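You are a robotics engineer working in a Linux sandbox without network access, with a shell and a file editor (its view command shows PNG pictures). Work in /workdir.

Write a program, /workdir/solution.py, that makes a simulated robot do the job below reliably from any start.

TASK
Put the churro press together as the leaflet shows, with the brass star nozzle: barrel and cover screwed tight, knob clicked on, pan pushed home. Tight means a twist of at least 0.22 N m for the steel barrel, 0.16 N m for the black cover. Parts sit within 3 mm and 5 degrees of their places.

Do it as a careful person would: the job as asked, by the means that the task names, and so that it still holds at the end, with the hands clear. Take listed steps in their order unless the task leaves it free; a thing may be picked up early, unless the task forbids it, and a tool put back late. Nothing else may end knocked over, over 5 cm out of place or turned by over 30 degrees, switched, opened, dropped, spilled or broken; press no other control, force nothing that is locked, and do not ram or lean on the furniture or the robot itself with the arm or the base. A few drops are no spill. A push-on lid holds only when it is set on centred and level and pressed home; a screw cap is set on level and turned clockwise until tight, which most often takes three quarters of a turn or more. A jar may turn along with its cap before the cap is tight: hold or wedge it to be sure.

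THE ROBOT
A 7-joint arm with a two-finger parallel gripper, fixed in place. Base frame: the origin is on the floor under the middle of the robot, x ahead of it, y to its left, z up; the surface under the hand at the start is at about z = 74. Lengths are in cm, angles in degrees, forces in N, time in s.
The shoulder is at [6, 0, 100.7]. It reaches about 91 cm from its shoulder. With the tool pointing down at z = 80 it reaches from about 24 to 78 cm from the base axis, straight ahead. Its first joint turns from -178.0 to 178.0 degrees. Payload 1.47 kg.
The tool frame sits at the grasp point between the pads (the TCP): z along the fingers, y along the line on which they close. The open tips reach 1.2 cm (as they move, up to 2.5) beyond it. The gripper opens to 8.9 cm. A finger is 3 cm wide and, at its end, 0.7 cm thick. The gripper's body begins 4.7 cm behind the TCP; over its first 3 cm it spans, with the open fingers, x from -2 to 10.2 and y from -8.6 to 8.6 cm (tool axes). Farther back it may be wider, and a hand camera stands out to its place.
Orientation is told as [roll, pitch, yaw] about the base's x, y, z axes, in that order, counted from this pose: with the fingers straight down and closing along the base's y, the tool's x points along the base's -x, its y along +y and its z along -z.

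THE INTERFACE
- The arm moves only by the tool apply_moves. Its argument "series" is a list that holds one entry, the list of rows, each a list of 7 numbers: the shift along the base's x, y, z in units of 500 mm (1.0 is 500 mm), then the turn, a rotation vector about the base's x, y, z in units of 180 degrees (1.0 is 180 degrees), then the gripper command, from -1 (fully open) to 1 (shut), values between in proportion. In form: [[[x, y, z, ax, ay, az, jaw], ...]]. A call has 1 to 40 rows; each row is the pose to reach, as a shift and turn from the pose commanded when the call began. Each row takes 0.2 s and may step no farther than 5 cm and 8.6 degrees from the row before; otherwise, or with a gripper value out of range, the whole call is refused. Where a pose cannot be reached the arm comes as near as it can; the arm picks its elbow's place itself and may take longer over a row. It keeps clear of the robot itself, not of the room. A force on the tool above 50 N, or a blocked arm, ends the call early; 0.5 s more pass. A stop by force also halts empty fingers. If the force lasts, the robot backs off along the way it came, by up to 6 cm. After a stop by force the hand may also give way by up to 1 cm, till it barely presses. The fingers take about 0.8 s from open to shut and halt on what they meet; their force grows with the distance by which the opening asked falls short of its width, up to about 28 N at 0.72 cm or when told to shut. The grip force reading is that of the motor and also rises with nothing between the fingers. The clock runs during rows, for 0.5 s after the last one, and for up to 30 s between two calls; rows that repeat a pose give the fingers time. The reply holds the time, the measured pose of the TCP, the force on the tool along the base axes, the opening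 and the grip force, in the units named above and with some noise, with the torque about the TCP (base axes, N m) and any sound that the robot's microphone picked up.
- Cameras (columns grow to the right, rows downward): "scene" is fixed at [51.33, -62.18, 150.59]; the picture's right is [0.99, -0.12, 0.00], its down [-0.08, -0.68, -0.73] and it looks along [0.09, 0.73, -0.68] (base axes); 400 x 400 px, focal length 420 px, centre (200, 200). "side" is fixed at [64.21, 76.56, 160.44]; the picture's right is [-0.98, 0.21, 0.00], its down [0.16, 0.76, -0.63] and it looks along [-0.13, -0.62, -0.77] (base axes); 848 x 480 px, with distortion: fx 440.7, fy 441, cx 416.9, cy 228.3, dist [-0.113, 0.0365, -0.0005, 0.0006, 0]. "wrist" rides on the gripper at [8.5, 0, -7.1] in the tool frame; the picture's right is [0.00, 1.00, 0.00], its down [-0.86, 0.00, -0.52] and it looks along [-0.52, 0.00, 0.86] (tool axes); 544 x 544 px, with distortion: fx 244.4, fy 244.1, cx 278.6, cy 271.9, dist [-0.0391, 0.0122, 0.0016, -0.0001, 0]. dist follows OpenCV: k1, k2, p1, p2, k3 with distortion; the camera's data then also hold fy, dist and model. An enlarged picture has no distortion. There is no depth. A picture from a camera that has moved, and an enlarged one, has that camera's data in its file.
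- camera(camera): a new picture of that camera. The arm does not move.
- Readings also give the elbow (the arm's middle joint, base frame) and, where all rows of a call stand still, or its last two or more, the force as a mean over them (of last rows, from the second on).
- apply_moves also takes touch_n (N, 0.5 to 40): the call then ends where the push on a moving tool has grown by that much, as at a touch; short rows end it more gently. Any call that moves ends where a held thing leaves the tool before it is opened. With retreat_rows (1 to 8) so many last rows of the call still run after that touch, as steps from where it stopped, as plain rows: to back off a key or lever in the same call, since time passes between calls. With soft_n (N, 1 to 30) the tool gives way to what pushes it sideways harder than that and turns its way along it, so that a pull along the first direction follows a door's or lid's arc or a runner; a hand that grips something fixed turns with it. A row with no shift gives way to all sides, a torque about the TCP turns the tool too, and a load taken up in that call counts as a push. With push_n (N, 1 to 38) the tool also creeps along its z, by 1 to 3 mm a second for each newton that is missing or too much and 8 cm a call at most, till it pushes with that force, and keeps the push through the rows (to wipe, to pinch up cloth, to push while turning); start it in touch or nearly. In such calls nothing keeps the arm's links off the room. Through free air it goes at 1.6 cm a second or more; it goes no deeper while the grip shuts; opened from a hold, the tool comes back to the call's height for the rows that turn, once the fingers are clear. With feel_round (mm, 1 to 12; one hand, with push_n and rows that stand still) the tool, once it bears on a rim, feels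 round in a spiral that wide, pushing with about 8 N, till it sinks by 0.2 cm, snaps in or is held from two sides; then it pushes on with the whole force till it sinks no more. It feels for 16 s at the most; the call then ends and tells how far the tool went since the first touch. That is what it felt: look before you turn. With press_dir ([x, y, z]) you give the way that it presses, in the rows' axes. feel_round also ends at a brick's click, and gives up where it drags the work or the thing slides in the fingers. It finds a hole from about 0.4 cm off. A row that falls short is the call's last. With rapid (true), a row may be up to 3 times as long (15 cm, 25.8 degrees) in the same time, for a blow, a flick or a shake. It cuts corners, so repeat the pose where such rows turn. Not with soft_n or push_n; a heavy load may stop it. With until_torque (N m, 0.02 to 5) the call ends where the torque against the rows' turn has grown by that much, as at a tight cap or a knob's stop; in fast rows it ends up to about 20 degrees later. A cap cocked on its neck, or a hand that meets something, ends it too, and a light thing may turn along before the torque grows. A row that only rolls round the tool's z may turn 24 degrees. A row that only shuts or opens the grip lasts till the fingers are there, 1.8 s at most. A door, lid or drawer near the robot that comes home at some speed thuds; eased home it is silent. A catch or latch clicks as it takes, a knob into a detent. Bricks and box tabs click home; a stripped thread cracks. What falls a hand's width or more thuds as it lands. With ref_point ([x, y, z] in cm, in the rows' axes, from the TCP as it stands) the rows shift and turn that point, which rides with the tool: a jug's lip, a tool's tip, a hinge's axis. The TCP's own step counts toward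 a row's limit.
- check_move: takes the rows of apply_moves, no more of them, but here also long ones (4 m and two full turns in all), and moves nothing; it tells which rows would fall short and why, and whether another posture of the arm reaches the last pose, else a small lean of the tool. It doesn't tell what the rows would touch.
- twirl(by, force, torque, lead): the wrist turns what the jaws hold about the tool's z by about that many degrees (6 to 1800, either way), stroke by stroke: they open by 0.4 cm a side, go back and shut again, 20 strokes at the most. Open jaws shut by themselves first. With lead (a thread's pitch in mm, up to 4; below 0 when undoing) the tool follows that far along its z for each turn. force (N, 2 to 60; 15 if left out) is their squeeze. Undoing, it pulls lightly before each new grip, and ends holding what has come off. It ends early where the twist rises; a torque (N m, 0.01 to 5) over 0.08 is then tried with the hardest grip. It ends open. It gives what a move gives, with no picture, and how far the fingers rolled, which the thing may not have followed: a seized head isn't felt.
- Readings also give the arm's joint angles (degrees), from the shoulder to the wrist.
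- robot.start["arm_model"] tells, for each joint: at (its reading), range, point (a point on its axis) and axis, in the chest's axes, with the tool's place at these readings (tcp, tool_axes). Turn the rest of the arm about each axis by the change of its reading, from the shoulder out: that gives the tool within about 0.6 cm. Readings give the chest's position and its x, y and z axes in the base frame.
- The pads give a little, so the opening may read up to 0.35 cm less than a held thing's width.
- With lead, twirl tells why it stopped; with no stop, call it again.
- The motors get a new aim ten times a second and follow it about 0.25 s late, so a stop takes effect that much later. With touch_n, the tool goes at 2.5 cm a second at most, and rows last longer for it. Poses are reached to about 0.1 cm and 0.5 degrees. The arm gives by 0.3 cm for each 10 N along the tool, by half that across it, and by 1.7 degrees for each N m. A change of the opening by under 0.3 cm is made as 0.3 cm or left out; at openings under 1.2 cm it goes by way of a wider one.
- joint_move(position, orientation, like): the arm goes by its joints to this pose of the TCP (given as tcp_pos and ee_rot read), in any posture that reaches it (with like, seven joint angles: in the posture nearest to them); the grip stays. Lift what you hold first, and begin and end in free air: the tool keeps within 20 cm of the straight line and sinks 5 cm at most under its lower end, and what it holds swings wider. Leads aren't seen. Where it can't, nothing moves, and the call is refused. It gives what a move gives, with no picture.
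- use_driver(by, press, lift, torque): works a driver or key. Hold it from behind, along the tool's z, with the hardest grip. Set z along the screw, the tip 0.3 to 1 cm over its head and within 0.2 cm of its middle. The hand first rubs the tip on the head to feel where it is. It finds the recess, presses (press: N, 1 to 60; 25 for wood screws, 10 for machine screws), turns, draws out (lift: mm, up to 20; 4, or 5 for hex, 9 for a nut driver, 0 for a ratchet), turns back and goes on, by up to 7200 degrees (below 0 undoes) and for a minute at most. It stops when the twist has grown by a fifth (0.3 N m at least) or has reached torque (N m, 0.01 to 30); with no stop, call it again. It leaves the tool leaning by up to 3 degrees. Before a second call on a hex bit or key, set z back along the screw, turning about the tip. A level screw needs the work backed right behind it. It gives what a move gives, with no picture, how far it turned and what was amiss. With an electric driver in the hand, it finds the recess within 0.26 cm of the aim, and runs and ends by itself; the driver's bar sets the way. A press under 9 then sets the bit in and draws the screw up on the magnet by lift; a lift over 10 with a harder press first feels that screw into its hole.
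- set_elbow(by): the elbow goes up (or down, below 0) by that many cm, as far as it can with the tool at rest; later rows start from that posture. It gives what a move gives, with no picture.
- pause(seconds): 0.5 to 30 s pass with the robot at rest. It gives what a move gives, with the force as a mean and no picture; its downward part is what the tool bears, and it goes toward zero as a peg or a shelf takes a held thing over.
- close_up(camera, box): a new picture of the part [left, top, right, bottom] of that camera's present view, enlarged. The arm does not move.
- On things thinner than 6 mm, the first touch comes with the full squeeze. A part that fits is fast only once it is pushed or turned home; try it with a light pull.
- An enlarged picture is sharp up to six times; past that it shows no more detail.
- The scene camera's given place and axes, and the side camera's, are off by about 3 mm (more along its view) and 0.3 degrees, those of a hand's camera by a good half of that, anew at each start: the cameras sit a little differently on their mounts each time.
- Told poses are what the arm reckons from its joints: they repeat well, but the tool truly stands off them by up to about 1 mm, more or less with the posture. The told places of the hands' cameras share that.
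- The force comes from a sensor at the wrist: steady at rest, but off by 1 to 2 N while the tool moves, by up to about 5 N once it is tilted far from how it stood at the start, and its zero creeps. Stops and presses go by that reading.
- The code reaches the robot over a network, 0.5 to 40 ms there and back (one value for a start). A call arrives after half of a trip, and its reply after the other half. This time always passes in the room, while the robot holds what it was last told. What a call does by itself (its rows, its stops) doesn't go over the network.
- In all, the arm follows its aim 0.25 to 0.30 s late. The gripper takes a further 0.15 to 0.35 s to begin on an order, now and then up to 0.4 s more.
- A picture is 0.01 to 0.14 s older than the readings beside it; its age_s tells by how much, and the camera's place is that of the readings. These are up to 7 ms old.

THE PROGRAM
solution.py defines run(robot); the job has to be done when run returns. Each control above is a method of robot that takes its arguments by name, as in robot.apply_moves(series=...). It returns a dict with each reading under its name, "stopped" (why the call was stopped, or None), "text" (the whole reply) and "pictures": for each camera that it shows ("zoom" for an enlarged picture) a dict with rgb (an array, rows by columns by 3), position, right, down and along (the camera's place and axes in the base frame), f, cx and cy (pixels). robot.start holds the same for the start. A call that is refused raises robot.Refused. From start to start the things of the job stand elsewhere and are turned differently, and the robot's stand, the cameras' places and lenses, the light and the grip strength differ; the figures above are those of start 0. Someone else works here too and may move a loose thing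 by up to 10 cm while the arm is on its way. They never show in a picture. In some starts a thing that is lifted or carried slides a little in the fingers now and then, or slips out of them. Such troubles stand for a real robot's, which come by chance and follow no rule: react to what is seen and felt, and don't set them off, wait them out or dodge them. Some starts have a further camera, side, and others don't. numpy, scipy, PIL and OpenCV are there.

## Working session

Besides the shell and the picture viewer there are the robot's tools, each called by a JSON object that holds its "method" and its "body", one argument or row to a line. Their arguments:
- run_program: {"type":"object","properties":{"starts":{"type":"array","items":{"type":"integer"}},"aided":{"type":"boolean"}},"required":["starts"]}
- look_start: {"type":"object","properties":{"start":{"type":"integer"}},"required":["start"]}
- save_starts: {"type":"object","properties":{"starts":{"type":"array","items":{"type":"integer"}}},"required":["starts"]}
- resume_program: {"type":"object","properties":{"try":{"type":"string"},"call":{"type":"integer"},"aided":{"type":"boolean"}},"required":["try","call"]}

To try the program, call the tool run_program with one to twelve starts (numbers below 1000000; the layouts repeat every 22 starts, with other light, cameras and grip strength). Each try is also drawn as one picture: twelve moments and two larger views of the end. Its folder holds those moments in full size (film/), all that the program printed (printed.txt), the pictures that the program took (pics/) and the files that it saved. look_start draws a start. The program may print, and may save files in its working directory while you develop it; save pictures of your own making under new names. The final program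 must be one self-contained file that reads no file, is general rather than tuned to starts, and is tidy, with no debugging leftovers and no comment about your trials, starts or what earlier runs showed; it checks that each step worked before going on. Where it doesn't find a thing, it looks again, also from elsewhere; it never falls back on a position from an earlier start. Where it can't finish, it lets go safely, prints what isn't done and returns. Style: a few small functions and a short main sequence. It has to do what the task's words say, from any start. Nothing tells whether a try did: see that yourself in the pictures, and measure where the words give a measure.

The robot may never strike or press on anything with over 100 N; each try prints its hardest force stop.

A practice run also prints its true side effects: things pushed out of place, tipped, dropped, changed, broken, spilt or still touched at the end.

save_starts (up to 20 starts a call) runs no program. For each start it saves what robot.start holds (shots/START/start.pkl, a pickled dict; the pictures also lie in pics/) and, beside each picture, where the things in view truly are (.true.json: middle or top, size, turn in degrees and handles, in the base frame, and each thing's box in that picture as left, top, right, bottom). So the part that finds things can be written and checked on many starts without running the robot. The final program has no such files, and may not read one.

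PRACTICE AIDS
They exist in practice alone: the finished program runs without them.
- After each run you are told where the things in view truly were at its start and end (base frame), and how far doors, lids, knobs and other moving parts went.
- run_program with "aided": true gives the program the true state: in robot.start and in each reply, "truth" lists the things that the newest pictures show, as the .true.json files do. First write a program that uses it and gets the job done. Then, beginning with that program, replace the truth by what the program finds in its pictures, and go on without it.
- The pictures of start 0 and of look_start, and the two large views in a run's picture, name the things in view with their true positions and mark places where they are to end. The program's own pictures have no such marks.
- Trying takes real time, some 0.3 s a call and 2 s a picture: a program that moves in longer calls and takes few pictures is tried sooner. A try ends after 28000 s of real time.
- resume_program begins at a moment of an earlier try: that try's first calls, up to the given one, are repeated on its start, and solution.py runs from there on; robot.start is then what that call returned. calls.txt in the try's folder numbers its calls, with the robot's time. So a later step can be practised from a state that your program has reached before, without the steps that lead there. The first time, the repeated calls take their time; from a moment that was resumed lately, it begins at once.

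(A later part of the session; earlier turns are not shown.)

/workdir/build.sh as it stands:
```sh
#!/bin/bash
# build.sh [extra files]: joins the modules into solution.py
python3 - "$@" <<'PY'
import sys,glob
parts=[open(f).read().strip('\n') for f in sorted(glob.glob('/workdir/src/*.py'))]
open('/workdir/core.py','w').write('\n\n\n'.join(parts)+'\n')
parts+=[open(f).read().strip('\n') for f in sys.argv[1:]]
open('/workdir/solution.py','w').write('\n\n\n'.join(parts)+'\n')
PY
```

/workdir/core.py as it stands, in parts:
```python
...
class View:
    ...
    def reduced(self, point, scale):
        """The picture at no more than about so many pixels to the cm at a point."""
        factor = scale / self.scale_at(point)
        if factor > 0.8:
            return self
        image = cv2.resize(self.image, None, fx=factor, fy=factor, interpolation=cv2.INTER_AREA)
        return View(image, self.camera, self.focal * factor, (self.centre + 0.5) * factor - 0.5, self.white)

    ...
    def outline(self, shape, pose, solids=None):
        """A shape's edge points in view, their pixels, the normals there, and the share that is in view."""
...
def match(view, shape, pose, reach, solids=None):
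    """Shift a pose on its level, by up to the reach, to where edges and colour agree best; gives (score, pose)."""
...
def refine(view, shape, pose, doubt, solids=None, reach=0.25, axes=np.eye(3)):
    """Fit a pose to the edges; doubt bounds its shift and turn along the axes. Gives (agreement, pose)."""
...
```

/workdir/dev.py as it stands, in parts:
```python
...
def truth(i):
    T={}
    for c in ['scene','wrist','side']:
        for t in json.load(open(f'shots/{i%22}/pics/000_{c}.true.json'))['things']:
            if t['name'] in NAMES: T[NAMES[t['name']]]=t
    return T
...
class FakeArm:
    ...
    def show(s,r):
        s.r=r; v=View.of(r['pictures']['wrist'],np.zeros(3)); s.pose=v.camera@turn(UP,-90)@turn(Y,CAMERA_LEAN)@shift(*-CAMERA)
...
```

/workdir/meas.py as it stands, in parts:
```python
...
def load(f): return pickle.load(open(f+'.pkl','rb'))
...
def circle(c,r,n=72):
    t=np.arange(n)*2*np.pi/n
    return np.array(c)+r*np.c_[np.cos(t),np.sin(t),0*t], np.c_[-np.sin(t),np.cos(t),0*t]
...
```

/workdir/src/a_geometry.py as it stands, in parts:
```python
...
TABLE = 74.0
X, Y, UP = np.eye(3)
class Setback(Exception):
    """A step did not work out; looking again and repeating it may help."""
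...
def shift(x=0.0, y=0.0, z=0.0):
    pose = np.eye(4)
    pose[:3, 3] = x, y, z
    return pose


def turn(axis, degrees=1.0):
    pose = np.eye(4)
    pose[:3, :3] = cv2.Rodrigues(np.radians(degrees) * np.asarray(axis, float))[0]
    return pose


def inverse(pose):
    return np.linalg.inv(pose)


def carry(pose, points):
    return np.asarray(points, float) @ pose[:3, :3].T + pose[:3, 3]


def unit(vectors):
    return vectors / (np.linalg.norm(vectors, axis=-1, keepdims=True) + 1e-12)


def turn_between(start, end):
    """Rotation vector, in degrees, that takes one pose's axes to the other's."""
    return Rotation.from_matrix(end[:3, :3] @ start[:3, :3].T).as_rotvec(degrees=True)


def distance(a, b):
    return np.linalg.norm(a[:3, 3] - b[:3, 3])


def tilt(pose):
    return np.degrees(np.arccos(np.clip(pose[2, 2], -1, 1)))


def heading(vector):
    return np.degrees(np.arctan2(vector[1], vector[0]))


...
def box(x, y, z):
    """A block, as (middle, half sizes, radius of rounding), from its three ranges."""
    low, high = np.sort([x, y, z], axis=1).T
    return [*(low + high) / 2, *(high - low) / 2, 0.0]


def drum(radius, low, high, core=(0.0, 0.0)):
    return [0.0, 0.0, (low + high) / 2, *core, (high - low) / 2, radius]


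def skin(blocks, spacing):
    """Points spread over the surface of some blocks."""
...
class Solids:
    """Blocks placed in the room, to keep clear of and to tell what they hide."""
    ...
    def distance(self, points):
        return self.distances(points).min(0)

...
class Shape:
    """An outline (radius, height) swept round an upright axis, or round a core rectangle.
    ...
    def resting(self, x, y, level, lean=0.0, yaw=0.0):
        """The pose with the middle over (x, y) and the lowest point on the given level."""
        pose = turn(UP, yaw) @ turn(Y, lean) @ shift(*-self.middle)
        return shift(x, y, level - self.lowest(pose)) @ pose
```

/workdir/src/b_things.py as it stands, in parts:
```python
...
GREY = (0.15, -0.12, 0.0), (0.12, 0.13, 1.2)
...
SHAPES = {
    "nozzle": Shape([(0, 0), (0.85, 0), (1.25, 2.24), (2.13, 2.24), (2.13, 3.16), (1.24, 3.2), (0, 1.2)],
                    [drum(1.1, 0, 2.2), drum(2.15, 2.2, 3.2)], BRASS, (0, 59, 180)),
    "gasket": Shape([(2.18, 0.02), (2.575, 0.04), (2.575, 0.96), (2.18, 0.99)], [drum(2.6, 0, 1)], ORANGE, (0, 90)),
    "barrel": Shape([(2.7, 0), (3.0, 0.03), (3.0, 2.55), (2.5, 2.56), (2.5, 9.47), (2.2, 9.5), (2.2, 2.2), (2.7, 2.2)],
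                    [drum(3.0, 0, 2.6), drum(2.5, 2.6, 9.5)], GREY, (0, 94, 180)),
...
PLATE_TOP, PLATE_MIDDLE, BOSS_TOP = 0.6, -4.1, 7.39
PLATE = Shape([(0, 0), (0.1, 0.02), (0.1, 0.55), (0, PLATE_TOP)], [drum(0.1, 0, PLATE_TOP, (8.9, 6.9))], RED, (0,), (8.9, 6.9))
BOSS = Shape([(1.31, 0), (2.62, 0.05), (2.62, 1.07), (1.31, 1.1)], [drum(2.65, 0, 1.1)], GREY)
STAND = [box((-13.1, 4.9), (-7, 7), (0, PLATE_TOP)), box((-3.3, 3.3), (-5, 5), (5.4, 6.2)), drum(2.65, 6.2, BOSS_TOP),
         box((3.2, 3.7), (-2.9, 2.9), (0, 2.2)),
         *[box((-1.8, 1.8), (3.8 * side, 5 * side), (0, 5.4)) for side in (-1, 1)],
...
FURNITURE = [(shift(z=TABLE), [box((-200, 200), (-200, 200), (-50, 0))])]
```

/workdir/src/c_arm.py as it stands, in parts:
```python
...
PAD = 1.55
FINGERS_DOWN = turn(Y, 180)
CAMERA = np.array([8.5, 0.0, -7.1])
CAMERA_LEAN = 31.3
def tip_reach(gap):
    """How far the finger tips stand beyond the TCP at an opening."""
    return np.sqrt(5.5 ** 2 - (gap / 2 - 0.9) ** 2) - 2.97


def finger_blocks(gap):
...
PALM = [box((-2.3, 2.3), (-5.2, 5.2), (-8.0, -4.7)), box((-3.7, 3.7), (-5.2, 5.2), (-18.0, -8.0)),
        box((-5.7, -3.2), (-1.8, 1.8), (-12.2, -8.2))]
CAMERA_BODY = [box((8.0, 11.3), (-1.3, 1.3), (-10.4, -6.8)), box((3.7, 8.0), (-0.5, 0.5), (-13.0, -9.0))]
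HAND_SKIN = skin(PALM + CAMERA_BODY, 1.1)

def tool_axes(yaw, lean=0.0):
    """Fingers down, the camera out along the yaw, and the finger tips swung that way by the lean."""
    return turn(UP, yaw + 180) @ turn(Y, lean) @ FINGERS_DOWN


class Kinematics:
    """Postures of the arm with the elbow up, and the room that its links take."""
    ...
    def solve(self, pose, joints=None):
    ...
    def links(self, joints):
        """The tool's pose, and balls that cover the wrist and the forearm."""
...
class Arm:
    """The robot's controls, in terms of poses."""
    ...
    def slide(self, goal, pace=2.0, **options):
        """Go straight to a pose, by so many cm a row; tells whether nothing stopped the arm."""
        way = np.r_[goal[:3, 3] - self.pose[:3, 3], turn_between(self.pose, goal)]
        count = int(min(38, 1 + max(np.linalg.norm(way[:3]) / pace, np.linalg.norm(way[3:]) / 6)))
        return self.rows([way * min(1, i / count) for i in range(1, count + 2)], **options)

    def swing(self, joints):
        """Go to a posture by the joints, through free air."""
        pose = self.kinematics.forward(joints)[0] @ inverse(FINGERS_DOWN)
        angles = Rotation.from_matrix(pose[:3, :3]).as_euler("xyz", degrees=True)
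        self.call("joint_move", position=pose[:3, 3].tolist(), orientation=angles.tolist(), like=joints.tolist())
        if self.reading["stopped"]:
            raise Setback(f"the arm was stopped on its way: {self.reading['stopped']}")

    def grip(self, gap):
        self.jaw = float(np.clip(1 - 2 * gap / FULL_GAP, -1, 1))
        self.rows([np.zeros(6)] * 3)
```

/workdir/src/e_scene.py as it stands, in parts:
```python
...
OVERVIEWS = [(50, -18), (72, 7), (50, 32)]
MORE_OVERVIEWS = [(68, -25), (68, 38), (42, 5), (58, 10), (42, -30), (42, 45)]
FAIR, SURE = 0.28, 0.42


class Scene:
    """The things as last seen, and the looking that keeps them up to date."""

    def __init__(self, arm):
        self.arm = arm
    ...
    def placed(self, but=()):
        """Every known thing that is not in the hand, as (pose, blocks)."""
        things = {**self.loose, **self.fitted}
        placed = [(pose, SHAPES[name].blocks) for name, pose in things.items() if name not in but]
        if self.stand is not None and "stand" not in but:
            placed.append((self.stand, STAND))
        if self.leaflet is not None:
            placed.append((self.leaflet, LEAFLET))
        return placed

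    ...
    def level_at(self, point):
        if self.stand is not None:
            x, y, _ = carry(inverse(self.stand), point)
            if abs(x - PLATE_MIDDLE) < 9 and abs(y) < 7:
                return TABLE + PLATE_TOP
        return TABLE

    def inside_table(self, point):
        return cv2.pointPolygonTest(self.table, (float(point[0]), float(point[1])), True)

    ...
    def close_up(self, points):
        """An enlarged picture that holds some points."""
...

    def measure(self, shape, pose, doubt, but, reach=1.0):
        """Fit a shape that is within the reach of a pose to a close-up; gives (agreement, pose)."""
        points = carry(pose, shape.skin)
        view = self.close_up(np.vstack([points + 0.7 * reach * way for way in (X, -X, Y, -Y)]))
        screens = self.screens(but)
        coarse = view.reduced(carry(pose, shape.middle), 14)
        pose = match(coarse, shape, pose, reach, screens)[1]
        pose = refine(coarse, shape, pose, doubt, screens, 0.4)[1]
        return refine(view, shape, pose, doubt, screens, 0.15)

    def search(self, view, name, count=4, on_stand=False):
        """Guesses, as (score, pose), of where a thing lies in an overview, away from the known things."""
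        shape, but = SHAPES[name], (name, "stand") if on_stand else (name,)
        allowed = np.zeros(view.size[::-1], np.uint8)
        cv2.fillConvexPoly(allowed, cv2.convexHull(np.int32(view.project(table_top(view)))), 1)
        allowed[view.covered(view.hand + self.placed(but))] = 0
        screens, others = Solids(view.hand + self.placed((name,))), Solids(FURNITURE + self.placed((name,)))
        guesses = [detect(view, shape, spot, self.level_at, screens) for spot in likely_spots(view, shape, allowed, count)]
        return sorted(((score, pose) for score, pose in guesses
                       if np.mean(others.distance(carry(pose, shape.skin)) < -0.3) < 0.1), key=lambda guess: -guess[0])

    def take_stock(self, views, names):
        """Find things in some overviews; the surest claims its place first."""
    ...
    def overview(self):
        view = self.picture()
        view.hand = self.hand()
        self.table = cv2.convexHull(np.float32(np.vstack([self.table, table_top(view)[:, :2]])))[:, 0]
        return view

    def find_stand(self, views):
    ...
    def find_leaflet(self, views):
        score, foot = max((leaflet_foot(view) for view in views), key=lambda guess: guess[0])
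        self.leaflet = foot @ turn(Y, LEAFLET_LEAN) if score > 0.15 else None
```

```bash
cd /workdir && python3 - <<'E'
def sub(f,a,b):
    s=open(f).read(); assert s.count(a)==1,(f,a,s.count(a)); open(f,'w').write(s.replace(a,b))
sub('src/b_things.py','''STAND = [box((-13.1, 4.9), (-7, 7), (0, PLATE_TOP)), box((-3.3, 3.3), (-5, 5), (5.4, 6.2)), drum(2.65, 6.2, BOSS_TOP),
         box((3.2, 3.7), (-2.9, 2.9), (0, 2.2)),''','''PIN = Shape([(0, 0), (0.7, 0), (0.7, 0.95), (0.4, 1.0), (0.4, 3.65), (0, 3.7)], [drum(0.7, 0, 1.0), drum(0.4, 1.0, 3.7)], GREY)
STAND = [box((-3.3, 3.3), (-5, 5), (5.4, 6.2)), drum(2.65, 6.2, BOSS_TOP), box((3.2, 3.7), (-2.9, 2.9), (0, 2.2)),''')
s=open('src/b_things.py').read()
s+='''


@dataclass(frozen=True)
class Part:
    width: float  # between the pads
    grips: tuple  # points (x, z) by which it may be taken
    entry: float  # height of its foot over the table where it meets the press
    seat: float  # the same when it is set on
    mate: tuple  # what it is lined up with: name, shape and height over that thing's foot
    twist: float = 0.0  # N m with which it is screwed down


PARTS = {
    "nozzle": Part(4.3, ((0, 2.8),), BOSS_TOP, 5.19, ("stand", BOSS, BOSS_TOP - BOSS.height)),
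    "gasket": Part(5.2, ((0, 0.6),), 8.4, BOSS_TOP, ("nozzle", SHAPES["nozzle"], 0)),
    "barrel": Part(5.0, ((0, 7.3), (0, 6.3)), 8.4, 6.8, ("gasket", SHAPES["gasket"], 0), 0.3),
    "plunger": Part(1.4, ((0, 9.4), (0, 5.0)), 15.8, 8.4, ("barrel", SHAPES["barrel"], 0)),
    "cover": Part(5.8, ((0, 1.1),), 21.5, 15.0, ("barrel", SHAPES["barrel"], 0), 0.22),
    "disc": Part(5.4, ((0, 0.85),), 21.5, 18.8, ("plunger", PIN, 9.4)),
    "knob": Part(2.2, ((0, 0.85),), 21.5, 20.2, ("plunger", PIN, 9.4)),
    "pan": Part(5.4, ((-3.2, 1.1), (3.2, 1.1), (0, 1.1)), PLATE_TOP, PLATE_TOP, ("stand", BOSS, BOSS_TOP - BOSS.height)),
}
PAN_CLEAR, PAN_IN, PAN_HOME = -9.2, -6.8, -2.05
'''
open('src/b_things.py','w').write(s)
sub('src/c_arm.py','HAND_SKIN = skin(PALM + CAMERA_BODY, 1.1)','''HAND_SKIN = np.vstack([skin(PALM + CAMERA_BODY, 1.1), (0, 0, -4.7)])


@cache
def finger_skin(gap):
    return skin(finger_blocks(gap), 0.8)''')
sub('src/e_scene.py','''        if self.stand is not None and "stand" not in but:
            placed.append((self.stand, STAND))
''','''        if self.stand is not None:
            pieces = {"stand": (self.stand, STAND), "plate": (self.stand @ shift(PLATE_MIDDLE), PLATE.blocks)}
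            placed += [piece for name, piece in pieces.items() if name not in but]
''')
sub('src/e_scene.py','(name, "stand") if on_stand','(name, "stand", "plate") if on_stand')
sub('src/e_scene.py','''    def measure(self, shape, pose, doubt, but, reach=1.0):
        """Fit a shape that is within the reach of a pose to a close-up; gives (agreement, pose)."""
        points = carry(pose, shape.skin)
        view = self.close_up(np.vstack([points + 0.7 * reach * way for way in (X, -X, Y, -Y)]))
        screens = self.screens(but)
        coarse = view.reduced(carry(pose, shape.middle), 14)
        pose = match(coarse, shape, pose, reach, screens)[1]
        pose = refine(coarse, shape, pose, doubt, screens, 0.4)[1]
        return refine(view, shape, pose, doubt, screens, 0.15)
''','''    def measure(self, name, shape, pose, doubt, reach=1.0, axes=np.eye(3)):
        """Fit a shape that is within the reach of a pose to a close-up; gives (agreement, pose)."""
        points = carry(pose, shape.skin)
        view = self.close_up(np.vstack([points + reach * way for way in (X, -X, Y, -Y)]))
        screens = self.screens((name,))
        coarse = view.reduced(carry(pose, shape.middle), 40 / shape.span ** 0.5)
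        pose = match(coarse, shape, pose, reach, screens)[1]
        pose = refine(coarse, shape, pose, doubt, screens, 0.3, axes)[1]
        return refine(view, shape, pose, doubt, screens, 0.1, axes)
''')
E
cat > src/f_plan.py <<'E'
# ---------------------------------------------------------------- planning

LEANS = sorted({side * lean for lean in (0, 10, 20, 30, *range(45, 151, 15), 160, 170) for side in (-1, 1)} | {180})
PAD_POINTS = list(itertools.product((0, -0.5, 0.5, -1, 1), (1.5, 0.95, 0.7, 0.45, 0.25)))
LINK_RADIUS = 4.6


@dataclass(frozen=True)
class Plan:
    """Take a part from the start pose to the goal pose, with the tool at the hold in the part's own frame."""
    cost: float
    hold: np.ndarray = None
    opening: float = 0.0
    start: np.ndarray = None
    goal: np.ndarray = None
    final: bool = False


@cache
def holds(name):
    """The ways to hold a part, as (cost, hold, opening), the firmest first."""
    part, found = PARTS[name], []
    for (rank, (x, z)), lean, (aside, depth) in itertools.product(enumerate(part.grips), LEANS, PAD_POINTS):
        hold = shift(x, 0, z) @ tool_axes(0, lean) @ shift(-aside, 0, depth - tip_reach(part.width))
        if Solids([(hold, PALM + finger_blocks(part.width + 0.3))]).room(SHAPES[name].skin) > 0.1:
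            cost = 0.2 * rank + 0.6 * abs(aside) + 0.7 / depth
            found += [(cost, hold, part.width + 1.6), (cost + 0.8, hold, part.width + 0.8)]
    return sorted(found, key=lambda way: way[0])


class Site:
    """A pose of a part, and how well the hand can work there."""

    def __init__(self, scene, name, poses, final=False):
        self.kinematics, self.width, self.poses = scene.arm.kinematics, PARTS[name].width, np.array(poses)
        supports = ("plate", "stand", *scene.fitted) if final else ("plate",) * (scene.level_at(poses[0][:3, 3]) > TABLE)
        self.solids = Solids(FURNITURE + scene.placed((name,)))
        self.neighbours = Solids([(shift(z=-1000), PLATE.blocks)] + scene.placed((name, *supports)))

    def best(self, hold, opening, bound):
        """The cheapest of the poses for a hold, as (cost, pose), if one costs less than the bound."""
        tools, best = self.poses @ hold, (bound, None)
        costs = self.rough_costs(tools, opening, bound)
        for index in np.argsort(costs):
            if costs[index] >= best[0]:
                break
            cost = costs[index] + self.closer_cost(tools[index], opening, best[0] - costs[index])
            best = min(best, (cost, self.poses[index]), key=lambda choice: choice[0])
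        return best

    def rough_costs(self, tools, opening, bound):
        slack = self.kinematics.slack(shift(z=3) @ tools)
        lean = np.degrees(np.arccos(np.clip(-tools[:, 2, 2], -1, 1)))
        outward = (unit(np.cross(tools[:, :3, 1], -UP)) * unit(tools[:, :3, 3] * [1, 1, 0])).sum(1)
        costs = (lean / 35) ** 2 + 10 * tools[:, 2, 1] ** 2 + 0.4 * (1 - outward) + 0.5 / np.maximum(slack, 0.1)
        costs[(slack < 0.5) | (lean > 85) | (costs > bound)] = np.inf
        fair = np.flatnonzero(np.isfinite(costs))
        if len(fair):
            tips = [(x, side * (gap / 2 + out), tip_reach(gap), 1) for gap, out in ((self.width, 0), (opening, 0.7))
                    for side in (-1, 1) for x in (-PAD, 0, PAD)]
            points = (tools[fair] @ np.transpose(tips)).transpose(0, 2, 1)[..., :3].reshape(-1, 3)
            costs[fair[self.solids.distance(points).reshape(len(fair), -1).min(1) < 0.11]] = np.inf
        return costs

    def closer_cost(self, tool, opening, bound):
        fingers, cost = carry(tool, finger_skin(opening)), 0.0
        for solids, points, least, ample in ((self.neighbours, fingers, 0.2, 1.5), (self.solids, fingers, 0.11, 0.11),
                                             (self.solids, carry(tool, HAND_SKIN), 0.4, 2.5)):
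            room = min(solids.room(points - back * tool[:3, 2], ample) for back in (0, 3, 6))
            cost += 0.7 / max(room, least) - 0.7 / ample
            if room < least or cost > bound:
                return np.inf
        joints = self.kinematics.solve(tool)
        if joints is None or self.solids.room(self.kinematics.links(joints)[1], 10) < LINK_RADIUS + 1:
            return np.inf
        return cost + (joints[6] / 160) ** 4 + (joints[4] / 110) ** 2 + np.exp(-(joints[5] / 12) ** 2)


def spun(name, pose):
    """The poses in which a part looks the same."""
    return [pose @ turn(UP, yaw) for yaw in range(0, 360, 15 if SHAPES[name].round else 180)]


def free_spot(scene, name):
    """A place on the table within easy reach, well away from other things."""
    spots = np.array([(x, y, TABLE + 1) for x in range(38, 64, 2) for y in range(-40, 45, 2)
                      if 42 < np.hypot(x, y) < 64 and scene.inside_table((x, y)) > 5 + SHAPES[name].span])
    if not len(spots):
        raise Setback("no free spot on the table")
    room = np.minimum(Solids(scene.placed((name,))).distance(spots), 8 + SHAPES[name].span)
    way = np.linalg.norm(spots - scene.loose[name][:3, 3], axis=1) + np.linalg.norm(spots - scene.stand[:3, 3], axis=1)
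    return spots[np.argmax(room - 0.04 * way), :2]


def seat_pose(scene, name):
    return scene.stand @ shift(PAN_IN if name == "pan" else 0, 0, PARTS[name].seat)


def make_plan(scene, name, to_fit=True):
    """The best next move of a part: to its place if that goes well, else to where and how it is easier to take."""
    shape, spot = SHAPES[name], free_spot(scene, name)
    source, best = Site(scene, name, spun(name, scene.loose[name])), Plan(40.0)
    goals = [(0, spun(name, seat_pose(scene, name)))] if to_fit else []
    for lean in shape.leans:
        ways = [shape.resting(*spot, TABLE, lean, yaw) for yaw in range(0, 360, 15)]
        if not 0 < lean < 180 or tilt(scene.loose[name]) > 20:
            rolled = [way @ turn(UP, roll) for way in ways for roll in (0, 180)] if lean % 180 else ways
            goals.append((5 + 10 * (lean > 0) + lean / 30, rolled))
    for extra, poses in goals:
        target = Site(scene, name, poses, final=not extra)
        for cost, hold, opening in holds(name):
            if extra + cost > best.cost:
                break
            if not extra and PARTS[name].twist and np.abs(hold[:2, 2:]).max() > 0.01:
                continue
            left = best.cost - extra - cost
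            if np.isfinite(target.rough_costs(target.poses @ hold, opening, left)).any():
                taking, start = source.best(hold, opening, left)
                putting, goal = target.best(hold, opening, left - taking) if start is not None else (0, None)
                if goal is not None:
                    best = Plan(extra + cost + taking + putting, hold, opening, start, goal, not extra)
    if best.hold is None:
        raise Setback(f"no way to take the {name}")
    return best
E
cat > tp.py <<'E'
from dev import *
import sys
start=pickle.load(open('shots/0/start.pkl','rb'))
class A: kinematics=Kinematics(start)
STANDS={}
def scene_of(i,stand,leaf=None):
    sc=Scene(A()); T=truth(i)
    sc.stand=shift(*stand,TABLE); sc.table=np.float32([[34,-55],[100,-55],[100,70],[34,70]])
    sc.leaflet=leaf
    for n,t in T.items():
        tl=t.get('tilt',0); yaw=t['yaw']+(90 if n in('pan','nozzle block') else 0)
        sc.loose[n]=SHAPES[n].resting(*t['centre'][:2],sc.level_at(np.array(t['centre'])),tl,yaw)
    return sc
def describe(p):
    a,b=p.start@p.hold,p.goal@p.hold
    f=lambda t:f"lean {tilt(t@FINGERS_DOWN):.0f} cam {heading(np.cross(t[:3,1],-UP)):.0f}"
    return f"cost {p.cost:.1f} final {p.final} pick[{f(a)}] put[{f(b)}] goal {p.goal[:3,3].round(1)} tilt {tilt(p.goal):.0f} tcp {p.hold[:3,3].round(2)} open {p.opening:.1f}"
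if __name__=='__main__':
  for i in (1,4,6,8,9,13):
    a=FakeArm(); s0=Scene(a); views=[]
    for r in pickle.load(open(f'runs/007_start{i}/survey.pkl','rb')):
        a.show(r); views.append(s0.overview())
    s0.find_stand(views); s0.find_leaflet(views)
    sc=scene_of(i,np.round(s0.stand[:2,3]),s0.leaflet); sc.table=s0.table; print('layout',i,sc.stand[:2,3],sc.table.min(0),sc.table.max(0))
    for n in PARTS:
        for k in range(4):
            t0=time.time()
            try: p=make_plan(sc,n)
            except Setback as e: print('  ',n,e,round(time.time()-t0,1)); break
            print('  ',n,describe(p),round(time.time()-t0,1))
            sc.loose[n]=p.goal
            if p.final: break
        del sc.loose[n]; sc.fitted[n]=seat_pose(sc,n)
E
./build.sh; python3 tp.py
```

```text
layout 1 [71. 15.] [ 25.977 -50.239] [116.263  80.036]
   nozzle cost 1.7 final True pick[lean 0 cam 20] put[lean 0 cam 15] goal [71.  15.  79.2] tilt 0 tcp [ 0.   -0.    4.74] open 5.9 0.2
   gasket cost 4.7 final True pick[lean 20 cam 20] put[lean 20 cam 15] goal [71.  15.  81.4] tilt 0 tcp [ 0.25 -0.    2.83] open 6.8 0.4
   barrel cost 20.7 final False pick[lean 18 cam 73] put[lean 11 cam 30] goal [47.9 33.6 77.2] tilt 94 tcp [-0.77  0.    6.09] open 6.6 1.3
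   barrel cost 10.6 final False pick[lean 19 cam 30] put[lean 75 cam 30] goal [48. 32. 74.] tilt 0 tcp [-0.77  0.    7.51] open 6.6 0.5
   barrel cost 0.6 final True pick[lean 0 cam 30] put[lean 0 cam 15] goal [71.  15.  80.8] tilt 0 tcp [ 0.   -0.    8.09] open 6.6 0.0
   plunger cost 1.0 final True pick[lean 0 cam 5] put[lean 0 cam 15] goal [71.  15.  82.4] tilt 0 tcp [ 0.   -0.   10.98] open 3.0 0.4
   cover cost 1.8 final True pick[lean 0 cam -7] put[lean 0 cam 15] goal [71. 15. 89.] tilt 0 tcp [ 0.   -0.    2.55] open 7.4 0.2
   disc no way to take the disc 2.0
   knob cost 1.5 final True pick[lean 0 cam -15] put[lean 0 cam 15] goal [71.  15.  94.2] tilt 0 tcp [ 0.   -0.    2.68] open 3.8 0.2
   pan cost 3.2 final True pick[lean 0 cam 3] put[lean 0 cam 180] goal [64.2 15.  74.6] tilt 0 tcp [ 3.2  -0.    2.38] open 7.0 1.9
layout 4 [66. 20.] [ 20.414 -44.736] [110.993  85.739]
   nozzle cost 1.8 final True pick[lean 0 cam -18] put[lean 0 cam 15] goal [66.  20.  79.2] tilt 0 tcp [ 0.   -0.    4.74] open 5.9 0.1
   gasket cost 1.7 final True pick[lean 0 cam -2] put[lean 0 cam 15] goal [66.  20.  81.4] tilt 0 tcp [ 0.   -0.    2.41] open 6.8 0.1
   barrel cost 21.5 final False pick[lean 30 cam -9] put[lean 26 cam 0] goal [43.3 40.  77.2] tilt 94 tcp [-1.16  0.    6.63] open 6.6 1.2
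   barrel cost 10.1 final False pick[lean 34 cam 0] put[lean 60 cam 45] goal [44. 38. 74.] tilt 0 tcp [-0.69  0.    6.7 ] open 6.6 0.8
   barrel cost 0.6 final True pick[lean 0 cam 45] put[lean 0 cam 15] goal [66.  20.  80.8] tilt 0 tcp [ 0.   -0.    8.09] open 6.6 0.0
   plunger cost 2.1 final True pick[lean 20 cam 16] put[lean 20 cam 15] goal [66.  20.  82.4] tilt 0 tcp [-0.62  0.   11.12] open 3.0 0.2
   cover cost 2.0 final True pick[lean 0 cam -14] put[lean 0 cam 15] goal [66. 20. 89.] tilt 0 tcp [ 0.   -0.    2.55] open 7.4 0.1
   disc cost 1.2 final True pick[lean 0 cam 50] put[lean 0 cam 15] goal [66.  20.  92.8] tilt 0 tcp [ 0.   -0.    2.38] open 7.0 0.1
   knob cost 1.6 final True pick[lean 0 cam -63] put[lean 0 cam 15] goal [66.  20.  94.2] tilt 0 tcp [ 0.   -0.    2.68] open 3.8 0.1
   pan cost 3.2 final True pick[lean 0 cam 59] put[lean 0 cam 180] goal [59.2 20.  74.6] tilt 0 tcp [ 3.2  -0.    2.38] open 7.0 1.4
layout 6 [66.  5.] [ 20.723 -59.547] [110.493  69.664]
   nozzle cost 1.6 final True pick[lean 0 cam -2] put[lean 0 cam -0] goal [66.   5.  79.2] tilt 0 tcp [ 0.   -0.    4.74] open 5.9 0.1
   gasket cost 1.8 final True pick[lean 0 cam 11] put[lean 0 cam -0] goal [66.   5.  81.4] tilt 0 tcp [ 0.   -0.    2.41] open 6.8 0.1
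   barrel cost 19.2 final False pick[lean 11 cam 62] put[lean 11 cam 30] goal [53.9 23.6 77.2] tilt 94 tcp [-0.77  0.    7.09] open 6.6 0.6
   barrel cost 10.5 final False pick[lean 19 cam 30] put[lean 75 cam 30] goal [56. 26. 74.] tilt 0 tcp [-0.77  0.    7.51] open 6.6 0.5
   barrel cost 0.6 final True pick[lean 0 cam 30] put[lean 0 cam -0] goal [66.   5.  80.8] tilt 0 tcp [ 0.   -0.    8.09] open 6.6 0.0
   plunger cost 0.9 final True pick[lean 0 cam -9] put[lean 0 cam -0] goal [66.   5.  82.4] tilt 0 tcp [ 0.   -0.   10.98] open 3.0 0.0
   cover cost 1.9 final True pick[lean 0 cam -57] put[lean 0 cam -0] goal [66.  5. 89.] tilt 0 tcp [ 0.   -0.    2.55] open 7.4 0.1
   disc cost 1.5 final True pick[lean 0 cam 18] put[lean 0 cam -0] goal [66.   5.  92.8] tilt 0 tcp [ 0.   -0.    2.38] open 7.0 0.1
   knob cost 1.6 final True pick[lean 0 cam -16] put[lean 0 cam -0] goal [66.   5.  94.2] tilt 0 tcp [ 0.   -0.    2.68] open 3.8 0.1
   pan cost 4.1 final True pick[lean 30 cam 14] put[lean 30 cam -0] goal [59.2  5.  74.6] tilt 0 tcp [-3.66  0.    2.89] open 7.0 0.5
layout 8 [71. 15.] [ 25.716 -49.989] [115.969  80.031]
   nozzle cost 2.0 final True pick[lean 0 cam -2] put[lean 0 cam 15] goal [71.  15.  79.2] tilt 0 tcp [ 0.   -0.    4.74] open 5.9 0.1
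   gasket cost 3.5 final True pick[lean 10 cam 7] put[lean 10 cam 15] goal [71.  15.  81.4] tilt 0 tcp [ 0.14 -0.    2.67] open 6.8 0.2
   barrel cost 12.3 final False pick[lean 37 cam 150] put[lean 60 cam 45] goal [42. 36. 74.] tilt 0 tcp [-1.41  0.    7.54] open 6.6 1.2
   barrel cost 0.6 final True pick[lean 0 cam 45] put[lean 0 cam 15] goal [71.  15.  80.8] tilt 0 tcp [ 0.   -0.    8.09] open 6.6 0.0
   plunger cost 1.0 final True pick[lean 10 cam -10] put[lean 10 cam 15] goal [71.  15.  82.4] tilt 0 tcp [-0.27  0.   10.95] open 3.0 0.0
   cover cost 1.8 final True pick[lean 0 cam 10] put[lean 0 cam 15] goal [71. 15. 89.] tilt 0 tcp [ 0.   -0.    2.55] open 7.4 0.1
   disc cost 1.4 final True pick[lean 0 cam -4] put[lean 0 cam 15] goal [71.  15.  92.8] tilt 0 tcp [ 0.   -0.    2.38] open 7.0 0.1
   knob cost 1.5 final True pick[lean 0 cam -13] put[lean 0 cam 15] goal [71.  15.  94.2] tilt 0 tcp [ 0.   -0.    2.68] open 3.8 0.0
   pan cost 4.1 final True pick[lean 0 cam 10] put[lean 0 cam 180] goal [64.2 15.  74.6] tilt 0 tcp [ 3.2  -0.    2.63] open 7.0 2.4
layout 9 [66. 20.] [ 20.282 -44.887] [110.538  85.63 ]
   nozzle cost 10.4 final False pick[lean 18 cam 19] put[lean 45 cam 15] goal [42. 14. 74.] tilt 0 tcp [-1.72  0.    3.11] open 5.9 1.1
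   nozzle cost 1.6 final True pick[lean 0 cam 15] put[lean 0 cam 15] goal [66.  20.  79.2] tilt 0 tcp [ 0.   -0.    4.74] open 5.9 0.1
   gasket cost 1.7 final True pick[lean 0 cam 6] put[lean 0 cam 15] goal [66.  20.  81.4] tilt 0 tcp [ 0.   -0.    2.41] open 6.8 0.1
   barrel cost 10.1 final False pick[lean 49 cam 8] put[lean 45 cam -30] goal [48. 40. 74.] tilt 0 tcp [ 0.56 -0.    7.86] open 6.6 1.0
   barrel cost 0.6 final True pick[lean 0 cam 45] put[lean 0 cam 15] goal [66.  20.  80.8] tilt 0 tcp [ 0.   -0.    8.09] open 6.6 0.0
   plunger cost 1.1 final True pick[lean 10 cam -12] put[lean 10 cam 15] goal [66.  20.  82.4] tilt 0 tcp [-0.27  0.   10.95] open 3.0 0.1
   cover cost 2.3 final True pick[lean 0 cam -55] put[lean 0 cam 15] goal [66. 20. 89.] tilt 0 tcp [ 0.   -0.    2.55] open 7.4 0.2
   disc cost 1.1 final True pick[lean 0 cam -4] put[lean 0 cam 15] goal [66.  20.  92.8] tilt 0 tcp [ 0.   -0.    2.38] open 7.0 0.1
   knob cost 1.1 final True pick[lean 0 cam -26] put[lean 0 cam 15] goal [66.  20.  94.2] tilt 0 tcp [ 0.   -0.    2.68] open 3.8 0.0
   pan cost 3.0 final True pick[lean 0 cam 34] put[lean 0 cam 180] goal [59.2 20.  74.6] tilt 0 tcp [ 3.2  -0.    2.38] open 7.0 1.2
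layout 13 [66. 10.] [ 21.296 -54.528] [110.797  75.001]
   nozzle cost 1.6 final True pick[lean 0 cam 7] put[lean 0 cam 15] goal [66.  10.  79.2] tilt 0 tcp [ 0.   -0.    4.74] open 5.9 0.1
   gasket cost 1.8 final True pick[lean 0 cam -54] put[lean 0 cam 15] goal [66.  10.  81.4] tilt 0 tcp [ 0.   -0.    2.41] open 6.8 0.1
   barrel cost 10.4 final False pick[lean 34 cam 11] put[lean 60 cam -15] goal [40. 44. 74.] tilt 0 tcp [ 0.69 -0.    7.7 ] open 6.6 1.6
   barrel cost 0.6 final True pick[lean 0 cam 45] put[lean 0 cam 15] goal [66.  10.  80.8] tilt 0 tcp [ 0.   -0.    8.09] open 6.6 0.0
   plunger cost 1.8 final True pick[lean 10 cam 7] put[lean 10 cam 15] goal [66.  10.  82.4] tilt 0 tcp [-0.77  0.   10.87] open 3.0 0.1
   cover cost 1.9 final True pick[lean 0 cam -46] put[lean 0 cam 15] goal [66. 10. 89.] tilt 0 tcp [ 0.   -0.    2.55] open 7.4 0.1
   disc cost 1.1 final True pick[lean 0 cam -33] put[lean 0 cam 15] goal [66.  10.  92.8] tilt 0 tcp [ 0.   -0.    2.38] open 7.0 0.1
   knob cost 1.1 final True pick[lean 0 cam -15] put[lean 0 cam 15] goal [66.  10.  94.2] tilt 0 tcp [ 0.   -0.    2.68] open 3.8 0.0
   pan cost 3.5 final True pick[lean 0 cam -74] put[lean 0 cam 180] goal [59.2 10.  74.6] tilt 0 tcp [ 3.2  -0.    2.38] open 7.0 1.7
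```

```bash
cd /workdir && python3 - <<'E'
def sub(f,a,b):
    s=open(f).read(); assert s.count(a)==1,(f,a,s.count(a)); open(f,'w').write(s.replace(a,b))
sub('src/f_plan.py','LEANS = sorted({side * lean for lean in (0, 10, 20, 30, *range(45, 151, 15), 160, 170) for side in (-1, 1)} | {180})','LEANS = range(-170, 181, 10)')
sub('src/e_scene.py','''FAIR, SURE = 0.28, 0.42
''','''FAIR, SURE = 0.28, 0.42

# How far a pose may be off: shifts and turns.
LEVEL = (0.5, 0.5, 0.001, 0.01, 0.01, 10)
FREE = (0.5, 0.5, 0.5, 0.01, 0.01, 0.01)
IN_HAND = (0.3, 0.05, 0.3, 0.5, 4, 0.5)
''')
E
cat > src/g_moves.py <<'E'
# ---------------------------------------------------------------- moving about

def raised(kinematics, tool, height):
    """The tool's pose at no less than a height, drawn in as far as the reach demands."""
    tool = shift(z=max(0, height - tool[2, 3])) @ tool
    while height > TABLE and kinematics.slack(tool) < 1:
        tool = shift(*-unit(tool[:3, 3] * [1, 1, 0])) @ tool
    return tool


def way_is_clear(scene, solids, start, end):
    """Whether hand, load and arm keep their distance between two postures; near the ends less will do."""
    arm, rooms, places = scene.arm, [], []
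    points = np.vstack([HAND_SKIN, finger_skin(round(arm.gap, 1))] +
                       ([carry(scene.in_hand, SHAPES[scene.held].skin)] if scene.held else []))
    for joints in np.linspace(start, end, 3 + int(np.abs(end - start).max() / 3)):
        tool, balls = arm.kinematics.links(joints)
        rooms.append(min(solids.room(carry(tool, points)), solids.room(balls, 10) - LINK_RADIUS))
        places.append(tool[:3, 3])
    needs = [0.7 * rooms[i] - 0.1 + 0.15 * np.linalg.norm(np.array(places) - places[i], axis=1) for i in (0, -1)]
    return (rooms >= np.minimum(2.5, np.minimum(*needs))).all()


def travel(scene, tool):
    """Swing to a pose, over the top of whatever is or may have been put in between."""
    arm, kinematics = scene.arm, scene.arm.kinematics
    solids = Solids(FURNITURE + scene.placed())
    clutter = Solids([(shift(z=5) @ FURNITURE[0][0], FURNITURE[0][1])] + scene.placed())
    for height in (TABLE, *range(86, 125, 4)):
        poses = [raised(kinematics, arm.pose, height), raised(kinematics, tool, height), tool]
        way = [arm.joints if distance(poses[0], arm.pose) < 0.01 else kinematics.solve(poses[0], arm.joints)]
        way = [arm.joints, *way, kinematics.solve(poses[1]), kinematics.solve(tool)]
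        if any(joints is None for joints in way):
            continue
        legs = list(zip(way, way[1:], (solids, clutter if distance(*poses[:2]) > 10 else solids, solids)))
        legs = [leg for leg in legs if np.abs(leg[0] - leg[1]).max() > 0.1]
        if all(way_is_clear(scene, obstacles, start, end) for start, end, obstacles in legs):
            for _, end, _ in legs:
                arm.swing(end)
            return
    raise Setback("no clear way for the arm")


def viewpoint(point, far, yaw, slant=0.0):
    """The tool's pose with the camera looking down at a point from that far, the slant away from straight down."""
    return shift(*point) @ tool_axes(yaw, CAMERA_LEAN - slant) @ turn(Y, -CAMERA_LEAN) @ shift(z=-far) @ turn(Y, CAMERA_LEAN) @ shift(*-CAMERA)


def overview_from(scene, x, y, height=42):
    travel(scene, viewpoint((x, y, TABLE), height, heading([x - 6, y])))
    return scene.overview()


def calibrate(scene):
    """Find how the camera sits on its mount, and where the boss is, from views of the boss from three sides."""
    top, rows, sights = shift(z=BOSS_TOP - BOSS.height), [], []
    for yaw, aside, back in ((-80, 2, 3), (0, 0, -2), (80, -2, 3)):
        boss = scene.stand @ top
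        travel(scene, shift(*boss[:3, 3]) @ tool_axes(heading(boss[:, 3]) + yaw) @ shift(-2 - back, aside, -6))
        agreement, seen = scene.measure("stand", BOSS, boss, FREE)
        if agreement < SURE:
            raise Setback("the boss is not clear to see")
        ray = unit(seen[:3, 3] - scene.view.eye)
        weights = np.eye(3) - 0.7 * np.outer(ray, ray)
        rows.append(weights @ np.c_[np.eye(3)[:, :2], -scene.view.camera[:3, :3]])
        sights.append(weights @ (seen[:3, 3] - boss[2, 3] * UP))
    x, y, *error = np.linalg.lstsq(np.vstack(rows), np.hstack(sights), rcond=None)[0]
    scene.stand[:2, 3] = x, y
    scene.mount_error += error
E
cat > src/h_hands.py <<'E'
# ---------------------------------------------------------------- taking and putting

def back_off(arm, by=4.0):
    arm.slide(arm.pose @ shift(z=-by))


def take(scene, name, plan):
    """Look once more from close by, grip the part and lift it."""
    arm, part, shape = scene.arm, PARTS[name], SHAPES[name]
    arm.grip(plan.opening)
    depth = tip_reach(part.width) - carry(inverse(plan.hold), shape.skin)[:, 2].min()
    travel(scene, plan.start @ plan.hold @ shift(z=-min(depth, 5) - 2.5))
    agreement, pose = scene.measure(name, shape, plan.start, LEVEL)
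    if agreement < SURE:
        raise Setback(f"the {name} is not where it was")
    scene.loose[name], tool = pose, pose @ plan.hold
    arm.slide(tool @ shift(z=-min(depth, 5) - 1))
    if not (arm.slide(tool @ shift(z=-0.5), touch_n=5) and arm.slide(tool, touch_n=5)):
        back_off(arm)
        raise Setback(f"the fingers met something at the {name}")
    arm.grip(part.width - SQUEEZE.get(name, 1.0))
    if abs(arm.gap - part.width) > 0.5:
        arm.grip(plan.opening)
        back_off(arm)
        raise Setback(f"the fingers missed the {name}")
    scene.held, scene.in_hand = name, inverse(arm.pose) @ scene.loose.pop(name)
    scene.in_hand[:3, 3] -= Y * carry(scene.in_hand, plan.hold[2, 3] * UP)[1]
    arm.slide(shift(z=3) @ arm.pose, pace=1)


SQUEEZE = {"gasket": 0.2}


def check_hold(scene):
    """See how the held part sits in the fingers."""
    name, tool = scene.held, scene.arm.pose
    agreement, pose = scene.measure(name, SHAPES[name], tool @ scene.in_hand, IN_HAND, 0.5, tool[:3, :3])
    if agreement < SURE or abs(scene.arm.gap - PARTS[name].width) > 0.5:
        raise Setback(f"the {name} has slipped")
    scene.in_hand = inverse(tool) @ pose


def bring(scene, pose, **options):
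    """Take the held part straight to a pose."""
    return scene.arm.slide(pose @ inverse(scene.in_hand), **options)


def let_go(scene, opening):
    """Open and draw back; gives the pose in which the part was left."""
    pose = scene.arm.pose @ scene.in_hand
    depth = tip_reach(opening) - carry(scene.in_hand, SHAPES[scene.held].skin)[:, 2].min()
    scene.arm.grip(opening)
    scene.held = None
    back_off(scene.arm, min(depth, 5) + 2)
    return pose


def set_down(scene, plan):
    name = scene.held
    travel(scene, shift(z=3) @ plan.goal @ inverse(scene.in_hand))
    check_hold(scene)
    bring(scene, shift(z=0.8) @ plan.goal, touch_n=4)
    bring(scene, shift(z=-0.5) @ plan.goal, pace=0.15, touch_n=3)
    let_go(scene, plan.opening)
    scene.loose[name] = plan.goal


def line_up(scene, goal):
    """Hold the part just over its place, going by pictures of both from the same posture; gives the place."""
    part, (mate, shape, height) = PARTS[scene.held], PARTS[scene.held].mate
    over = shift(z=part.entry - part.seat + 2) @ goal @ inverse(scene.in_hand)
    travel(scene, shift(*-4 * unit(np.cross(over[:3, 1], -UP))) @ over)
    check_hold(scene)
    agreement, seen = scene.measure(mate, shape, {"stand": scene.stand, **scene.fitted}[mate] @ shift(z=height), LEVEL, 0.5)
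    if agreement < SURE:
        raise Setback(f"the {mate} is not clear to see")
    goal = shift(*seen[:2, 3] - goal[:2, 3]) @ goal
    for above in (1.5, 0.4, 0.3):
        bring(scene, shift(z=part.entry - part.seat + above) @ goal, pace=1.5)
    return goal
E
python3 - <<'E'
def sub(f,a,b):
    s=open(f).read(); assert s.count(a)==1,(f,a,s.count(a)); open(f,'w').write(s.replace(a,b))
sub('/workdir/src/e_scene.py','''        view = self.close_up(np.vstack([points + reach''','''        view = self.view = self.close_up(np.vstack([points + reach''')
E
cat > x_log.py <<'E'
import pickle, time, os
np.set_printoptions(suppress=True,precision=2,linewidth=200)
_call=Arm.call; _N=[0]
def _log(*a): print(f"[{_N[0]}]",*a,flush=True)
_ask=Arm.ask
def ask(self,control,**k):
    _N[0]+=1
    return _ask(self,control,**k)
Arm.ask=ask
def call(self,control,**k):
    r=_call(self,control,**k)
    opts={a:b for a,b in k.items() if a not in('series','position','orientation','like')}
    if opts or r['stopped'] or (control=='apply_moves' and not np.any(np.array(k['series'][0])[:,:6])):
        extra=[l for l in r['text'].split('\n') if not l.startswith(('time','tcp_pos','ee_rot','ft_','mean force','finger_gap','gripper_force','joint','elbow','chest'))]
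        _log(control[:5],opts,np.array(r['tcp_pos']),'F',np.array(r['ft_force']),'T',np.array(r['ft_torque']),'gap',r['finger_gap'],r['gripper_force'],' | '.join(e[:170].replace('the force on the tool changed by as much as was asked; the commanded pose now lies on the row\'s line, as far along as the tool got','TOUCH') for e in extra))
    return r
Arm.call=call
def _bgr(view): return np.ascontiguousarray(np.uint8(np.clip(view.image[:,:,::-1],0,255)))
def _draw(im,view,shape,pose,solids,col):
    for u in view.outline(shape,pose,solids)[1]: cv2.circle(im,tuple(np.int32(u*16)),20,col,-1,cv2.LINE_AA,4)
_measure=Scene.measure
def measure(self,name,shape,pose,doubt,reach=1.0,axes=np.eye(3)):
    a,p=_measure(self,name,shape,pose,doubt,reach,axes)
    m=shape.middle; d=axes.T@(carry(p,m)-carry(pose,m))
    _log('  measure',name,'held' if name==self.held else '',f"{a:.2f}",'at',p[:3,3],'d',d,'turn',axes.T@turn_between(pose,p))
    im=_bgr(self.view); _draw(im,self.view,shape,p,self.screens((name,)),(0,255,0))
    cv2.imwrite(f"m{_N[0]:03d}_{name.replace(' ','_')}.jpg",im)
    v=self.view
    pickle.dump(dict(image=np.uint8(v.image),camera=v.camera,focal=v.focal,centre=v.centre,white=v.white,name=name,guess=pose,fit=p,doubt=doubt,reach=reach,axes=axes,state=_state(self)),open(f"m{_N[0]:03d}.pkl",'wb'))
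    return a,p
Scene.measure=measure
def _state(s): return dict({k:getattr(s,k) for k in('mount_error','white','stand','leaflet','table','loose','fitted','held','in_hand')},pose=s.arm.pose,gap=s.arm.gap,jaw=s.arm.jaw)
def mark(s,label):
    _log('==',label,'t',s.arm.reading['time']); pickle.dump(_state(s),open(f"s{_N[0]:03d}.pkl",'wb'))
def restore(robot,path,first):
    st=pickle.load(open(path,'rb')); now=robot.start
    class R: start=pickle.load(open(f'/workdir/shots/{first}/start.pkl','rb'))
    arm=Arm(R); arm.robot=robot; arm.jaw=st.pop('jaw'); st.pop('pose'); st.pop('gap')
    arm.call('pause',seconds=0.5)
    s=Scene(arm); s.__dict__.update(st); return s
def describe(p):
    a,b=p.start@p.hold,p.goal@p.hold
    f=lambda t:f"lean {tilt(t@FINGERS_DOWN):.0f} cam {heading(np.cross(t[:3,1],-UP)):.0f}"
    return f"cost {p.cost:.1f} final {p.final} from {p.start[:3,3]} tilt {tilt(p.start):.0f} pick[{f(a)}] put[{f(b)}] goal {p.goal[:3,3]} tcp {p.hold[:3,3]} open {p.opening:.1f}"
_plan=make_plan
def make_plan(scene,name,*a,**k):
    p=_plan(scene,name,*a,**k); _log('PLAN',name,describe(p)); return p
E
cat > x1.py <<'E'
def run(robot):
    arm=Arm(robot); sc=Scene(arm)
    views=[overview_from(sc,x,y) for x,y in OVERVIEWS[::-1]]
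    sc.find_stand(views); sc.find_leaflet(views); sc.take_stock(views,SHAPES)
    _log({n:p[:3,3] for n,p in sc.loose.items()},sc.stand[:3,3])
    calibrate(sc); _log(sc.mount_error,sc.stand[:3,3],heading(sc.stand[:,0]))
    mark(sc,'calibrated')
    for name in ('nozzle','gasket'):
        p=make_plan(sc,name); take(sc,name,p); goal=line_up(sc,p.goal)
        mark(sc,'lined up')
        bring(sc,shift(z=-0.4)@goal,pace=0.15,touch_n=4)
        _log('foot',(arm.pose@sc.in_hand)[:3,3]-[0,0,TABLE])
        sc.fitted[name]=let_go(sc,p.opening)
        sc.measure(name,SHAPES[name],sc.fitted[name],FREE)
        mark(sc,name+' on')
    name='barrel'
    p=make_plan(sc,name); take(sc,name,p); set_down(sc,p); mark(sc,'barrel stands')
    p=make_plan(sc,name); take(sc,name,p); goal=line_up(sc,p.goal)
    mark(sc,'lined up')
    bring(sc,shift(z=-1)@goal,pace=0.15,touch_n=4)
    _log('foot',(arm.pose@sc.in_hand)[:3,3]-[0,0,TABLE])
    mark(sc,'barrel on')
E
./build.sh x_log.py x1.py
```

```text
(no output)
```

{"method": "run_program", "body": {
  "starts": [0]
}}

```text
start 0: the program crashed; ended at 78 s after 45 calls; force stops 0; side effects: none; picture: runs/009_start0/film.png
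truly, at the start (base frame, cm): brass star nozzle middle [55.3, 50.2, 75.6], turned 137.0 degrees; orange gasket middle [76.7, 12.5, 74.5], turned 154.0 degrees; white plunger middle [59.1, -27.2, 80.5], turned -50.0 degrees; wooden palm disc middle [55.0, 19.8, 74.7], turned 4.0 degrees; steel drip pan middle [55.4, -7.2, 74.9], turned -111.0 degrees; steel barrel middle [70.1, 24.2, 76.8], turned -139.0 degrees; black cover middle [68.2, -5.4, 74.8], turned -55.0 degrees; red knob middle [48.1, 19.0, 75.1], turned -101.0 degrees; plain steel nozzle middle [58.0, 28.2, 76.0], turned -90.0 degrees; nozzle block middle [58.0, 32.0, 75.3], turned -90.0 degrees
truly, at the end (base frame, cm): brass star nozzle middle [66.0, 10.0, 80.8], turned 108.0 degrees; orange gasket middle [76.4, 12.5, 74.5], turned 153.0 degrees; white plunger middle [59.1, -27.2, 80.5], turned -50.0 degrees; wooden palm disc middle [55.0, 19.8, 74.7], turned 4.0 degrees; steel drip pan middle [55.4, -7.2, 74.9], turned -111.0 degrees; steel barrel middle [70.1, 24.2, 76.8], turned -139.0 degrees; black cover middle [68.2, -5.4, 74.8], turned -55.0 degrees; red knob middle [48.1, 19.0, 75.1], turned -101.0 degrees; plain steel nozzle middle [58.0, 28.2, 76.0], turned -90.0 degrees; nozzle block middle [58.0, 32.0, 75.3], turned -90.0 degrees; leaflet middle [94.1, 1.9, 87.3], turned -83.0 degrees
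] goal [66.06  9.93 79.19] tcp [ 0.   -0.    4.74] open 5.9
[13] apply {} [63.96  4.8  86.32] F [0.3 0.3 0.1] T [-0.05  0.05 -0.01] gap 5.89 0.0 
[16]   measure nozzle  0.78 at [55.33 50.21 74.  ] d [0.1  0.28 0.  ] turn [-0.    0.   -0.04]
[18] apply {'touch_n': 5} [55.34 50.21 79.3 ] F [0.3 0.4 0. ] T [-0.06  0.04  0.  ] gap 5.89 0.1 
[19] apply {'touch_n': 5} [55.3  50.16 78.66] F [0.1 0.3 0.2] T [-0.04  0.02  0.  ] gap 5.89 0.1 
[20] apply {} [55.32 50.21 78.7 ] F [-0.2  0.5  0. ] T [-0.08 -0.03 -0.01] gap 4.29 25.2 
[24]   measure nozzle held 0.93 at [62.33  8.85 83.59] d [ 0.18  0.03 -0.16] turn [-0.11  0.27 -0.  ]
[25]   measure stand  0.69 at [66.02  9.94 80.29] d [-0.05  0.02 -0.  ] turn [-0.   -0.    0.04]
[28] == lined up t 53.5
[29] apply {'touch_n': 4} [65.94  9.96 83.87] F [0.6 0.3 0.5] T [-0.06  0.04  0.  ] gap 4.29 24.9 stopped in row 19: TOUCH
[29] foot [66.12  9.98  5.33]
[30] apply {} [65.94  9.96 83.87] F [ 0.4 -0.1  0.3] T [ 0.01  0.06 -0.01] gap 5.89 0.0 
[32]   measure nozzle  0.96 at [66.1   9.95 79.35] d [-0.02 -0.03  0.02] turn [-0. -0. -0.]
[32] == nozzle on t 60.6
[32] PLAN gasket cost 2.7 final True from [76.94 12.21 73.98] tilt 0 pick[lean 0 cam 45] put[lean 0 cam 15] goal [66.06  9.93 81.39] tcp [-0.5   0.    2.41] open 6.8
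[33] apply {} [65.88  9.96 86.63] F [ 0.3  0.4 -0.1] T [-0.05  0.05  0.  ] gap 6.8 0.2 
[36]   measure gasket  0.70 at [76.75 12.48 73.98] d [-0.2   0.27  0.  ] turn [-0.    0.   -0.06]
[38] apply {'touch_n': 5} [76.37 12.09 76.91] F [ 0.   0.1 -0.3] T [-0.01  0.    0.  ] gap 6.8 0.0 
[39] apply {'touch_n': 5} [76.43 12.15 76.37] F [ 0.  -0.2 -0.2] T [ 0.02  0.   -0.01] gap 6.8 0.1 
[40] apply {} [76.43 12.14 76.37] F [-0.1  0.   0. ] T [ 0.   -0.01  0.  ] gap 5.0 0.3 
[45]   measure gasket held 0.32 at [62.47  9.07 84.26] d [ 0.28 -0.13  0.13] turn [ 0.04 -0.32  0.  ]
Traceback (most recent call last):
  File "solution.py", line 1155, in run
    p=make_plan(sc,name); take(sc,name,p); goal=line_up(sc,p.goal)
                                                ~~~~~~~^^^^^^^^^^^
  File "solution.py", line 1088, in line_up
    check_hold(scene)
    ~~~~~~~~~~^^^^^^^
  File "solution.py", line 1054, in check_hold
    raise Setback(f"the {name} has slipped")
<run_path>.Setback: the gasket has slipped
```

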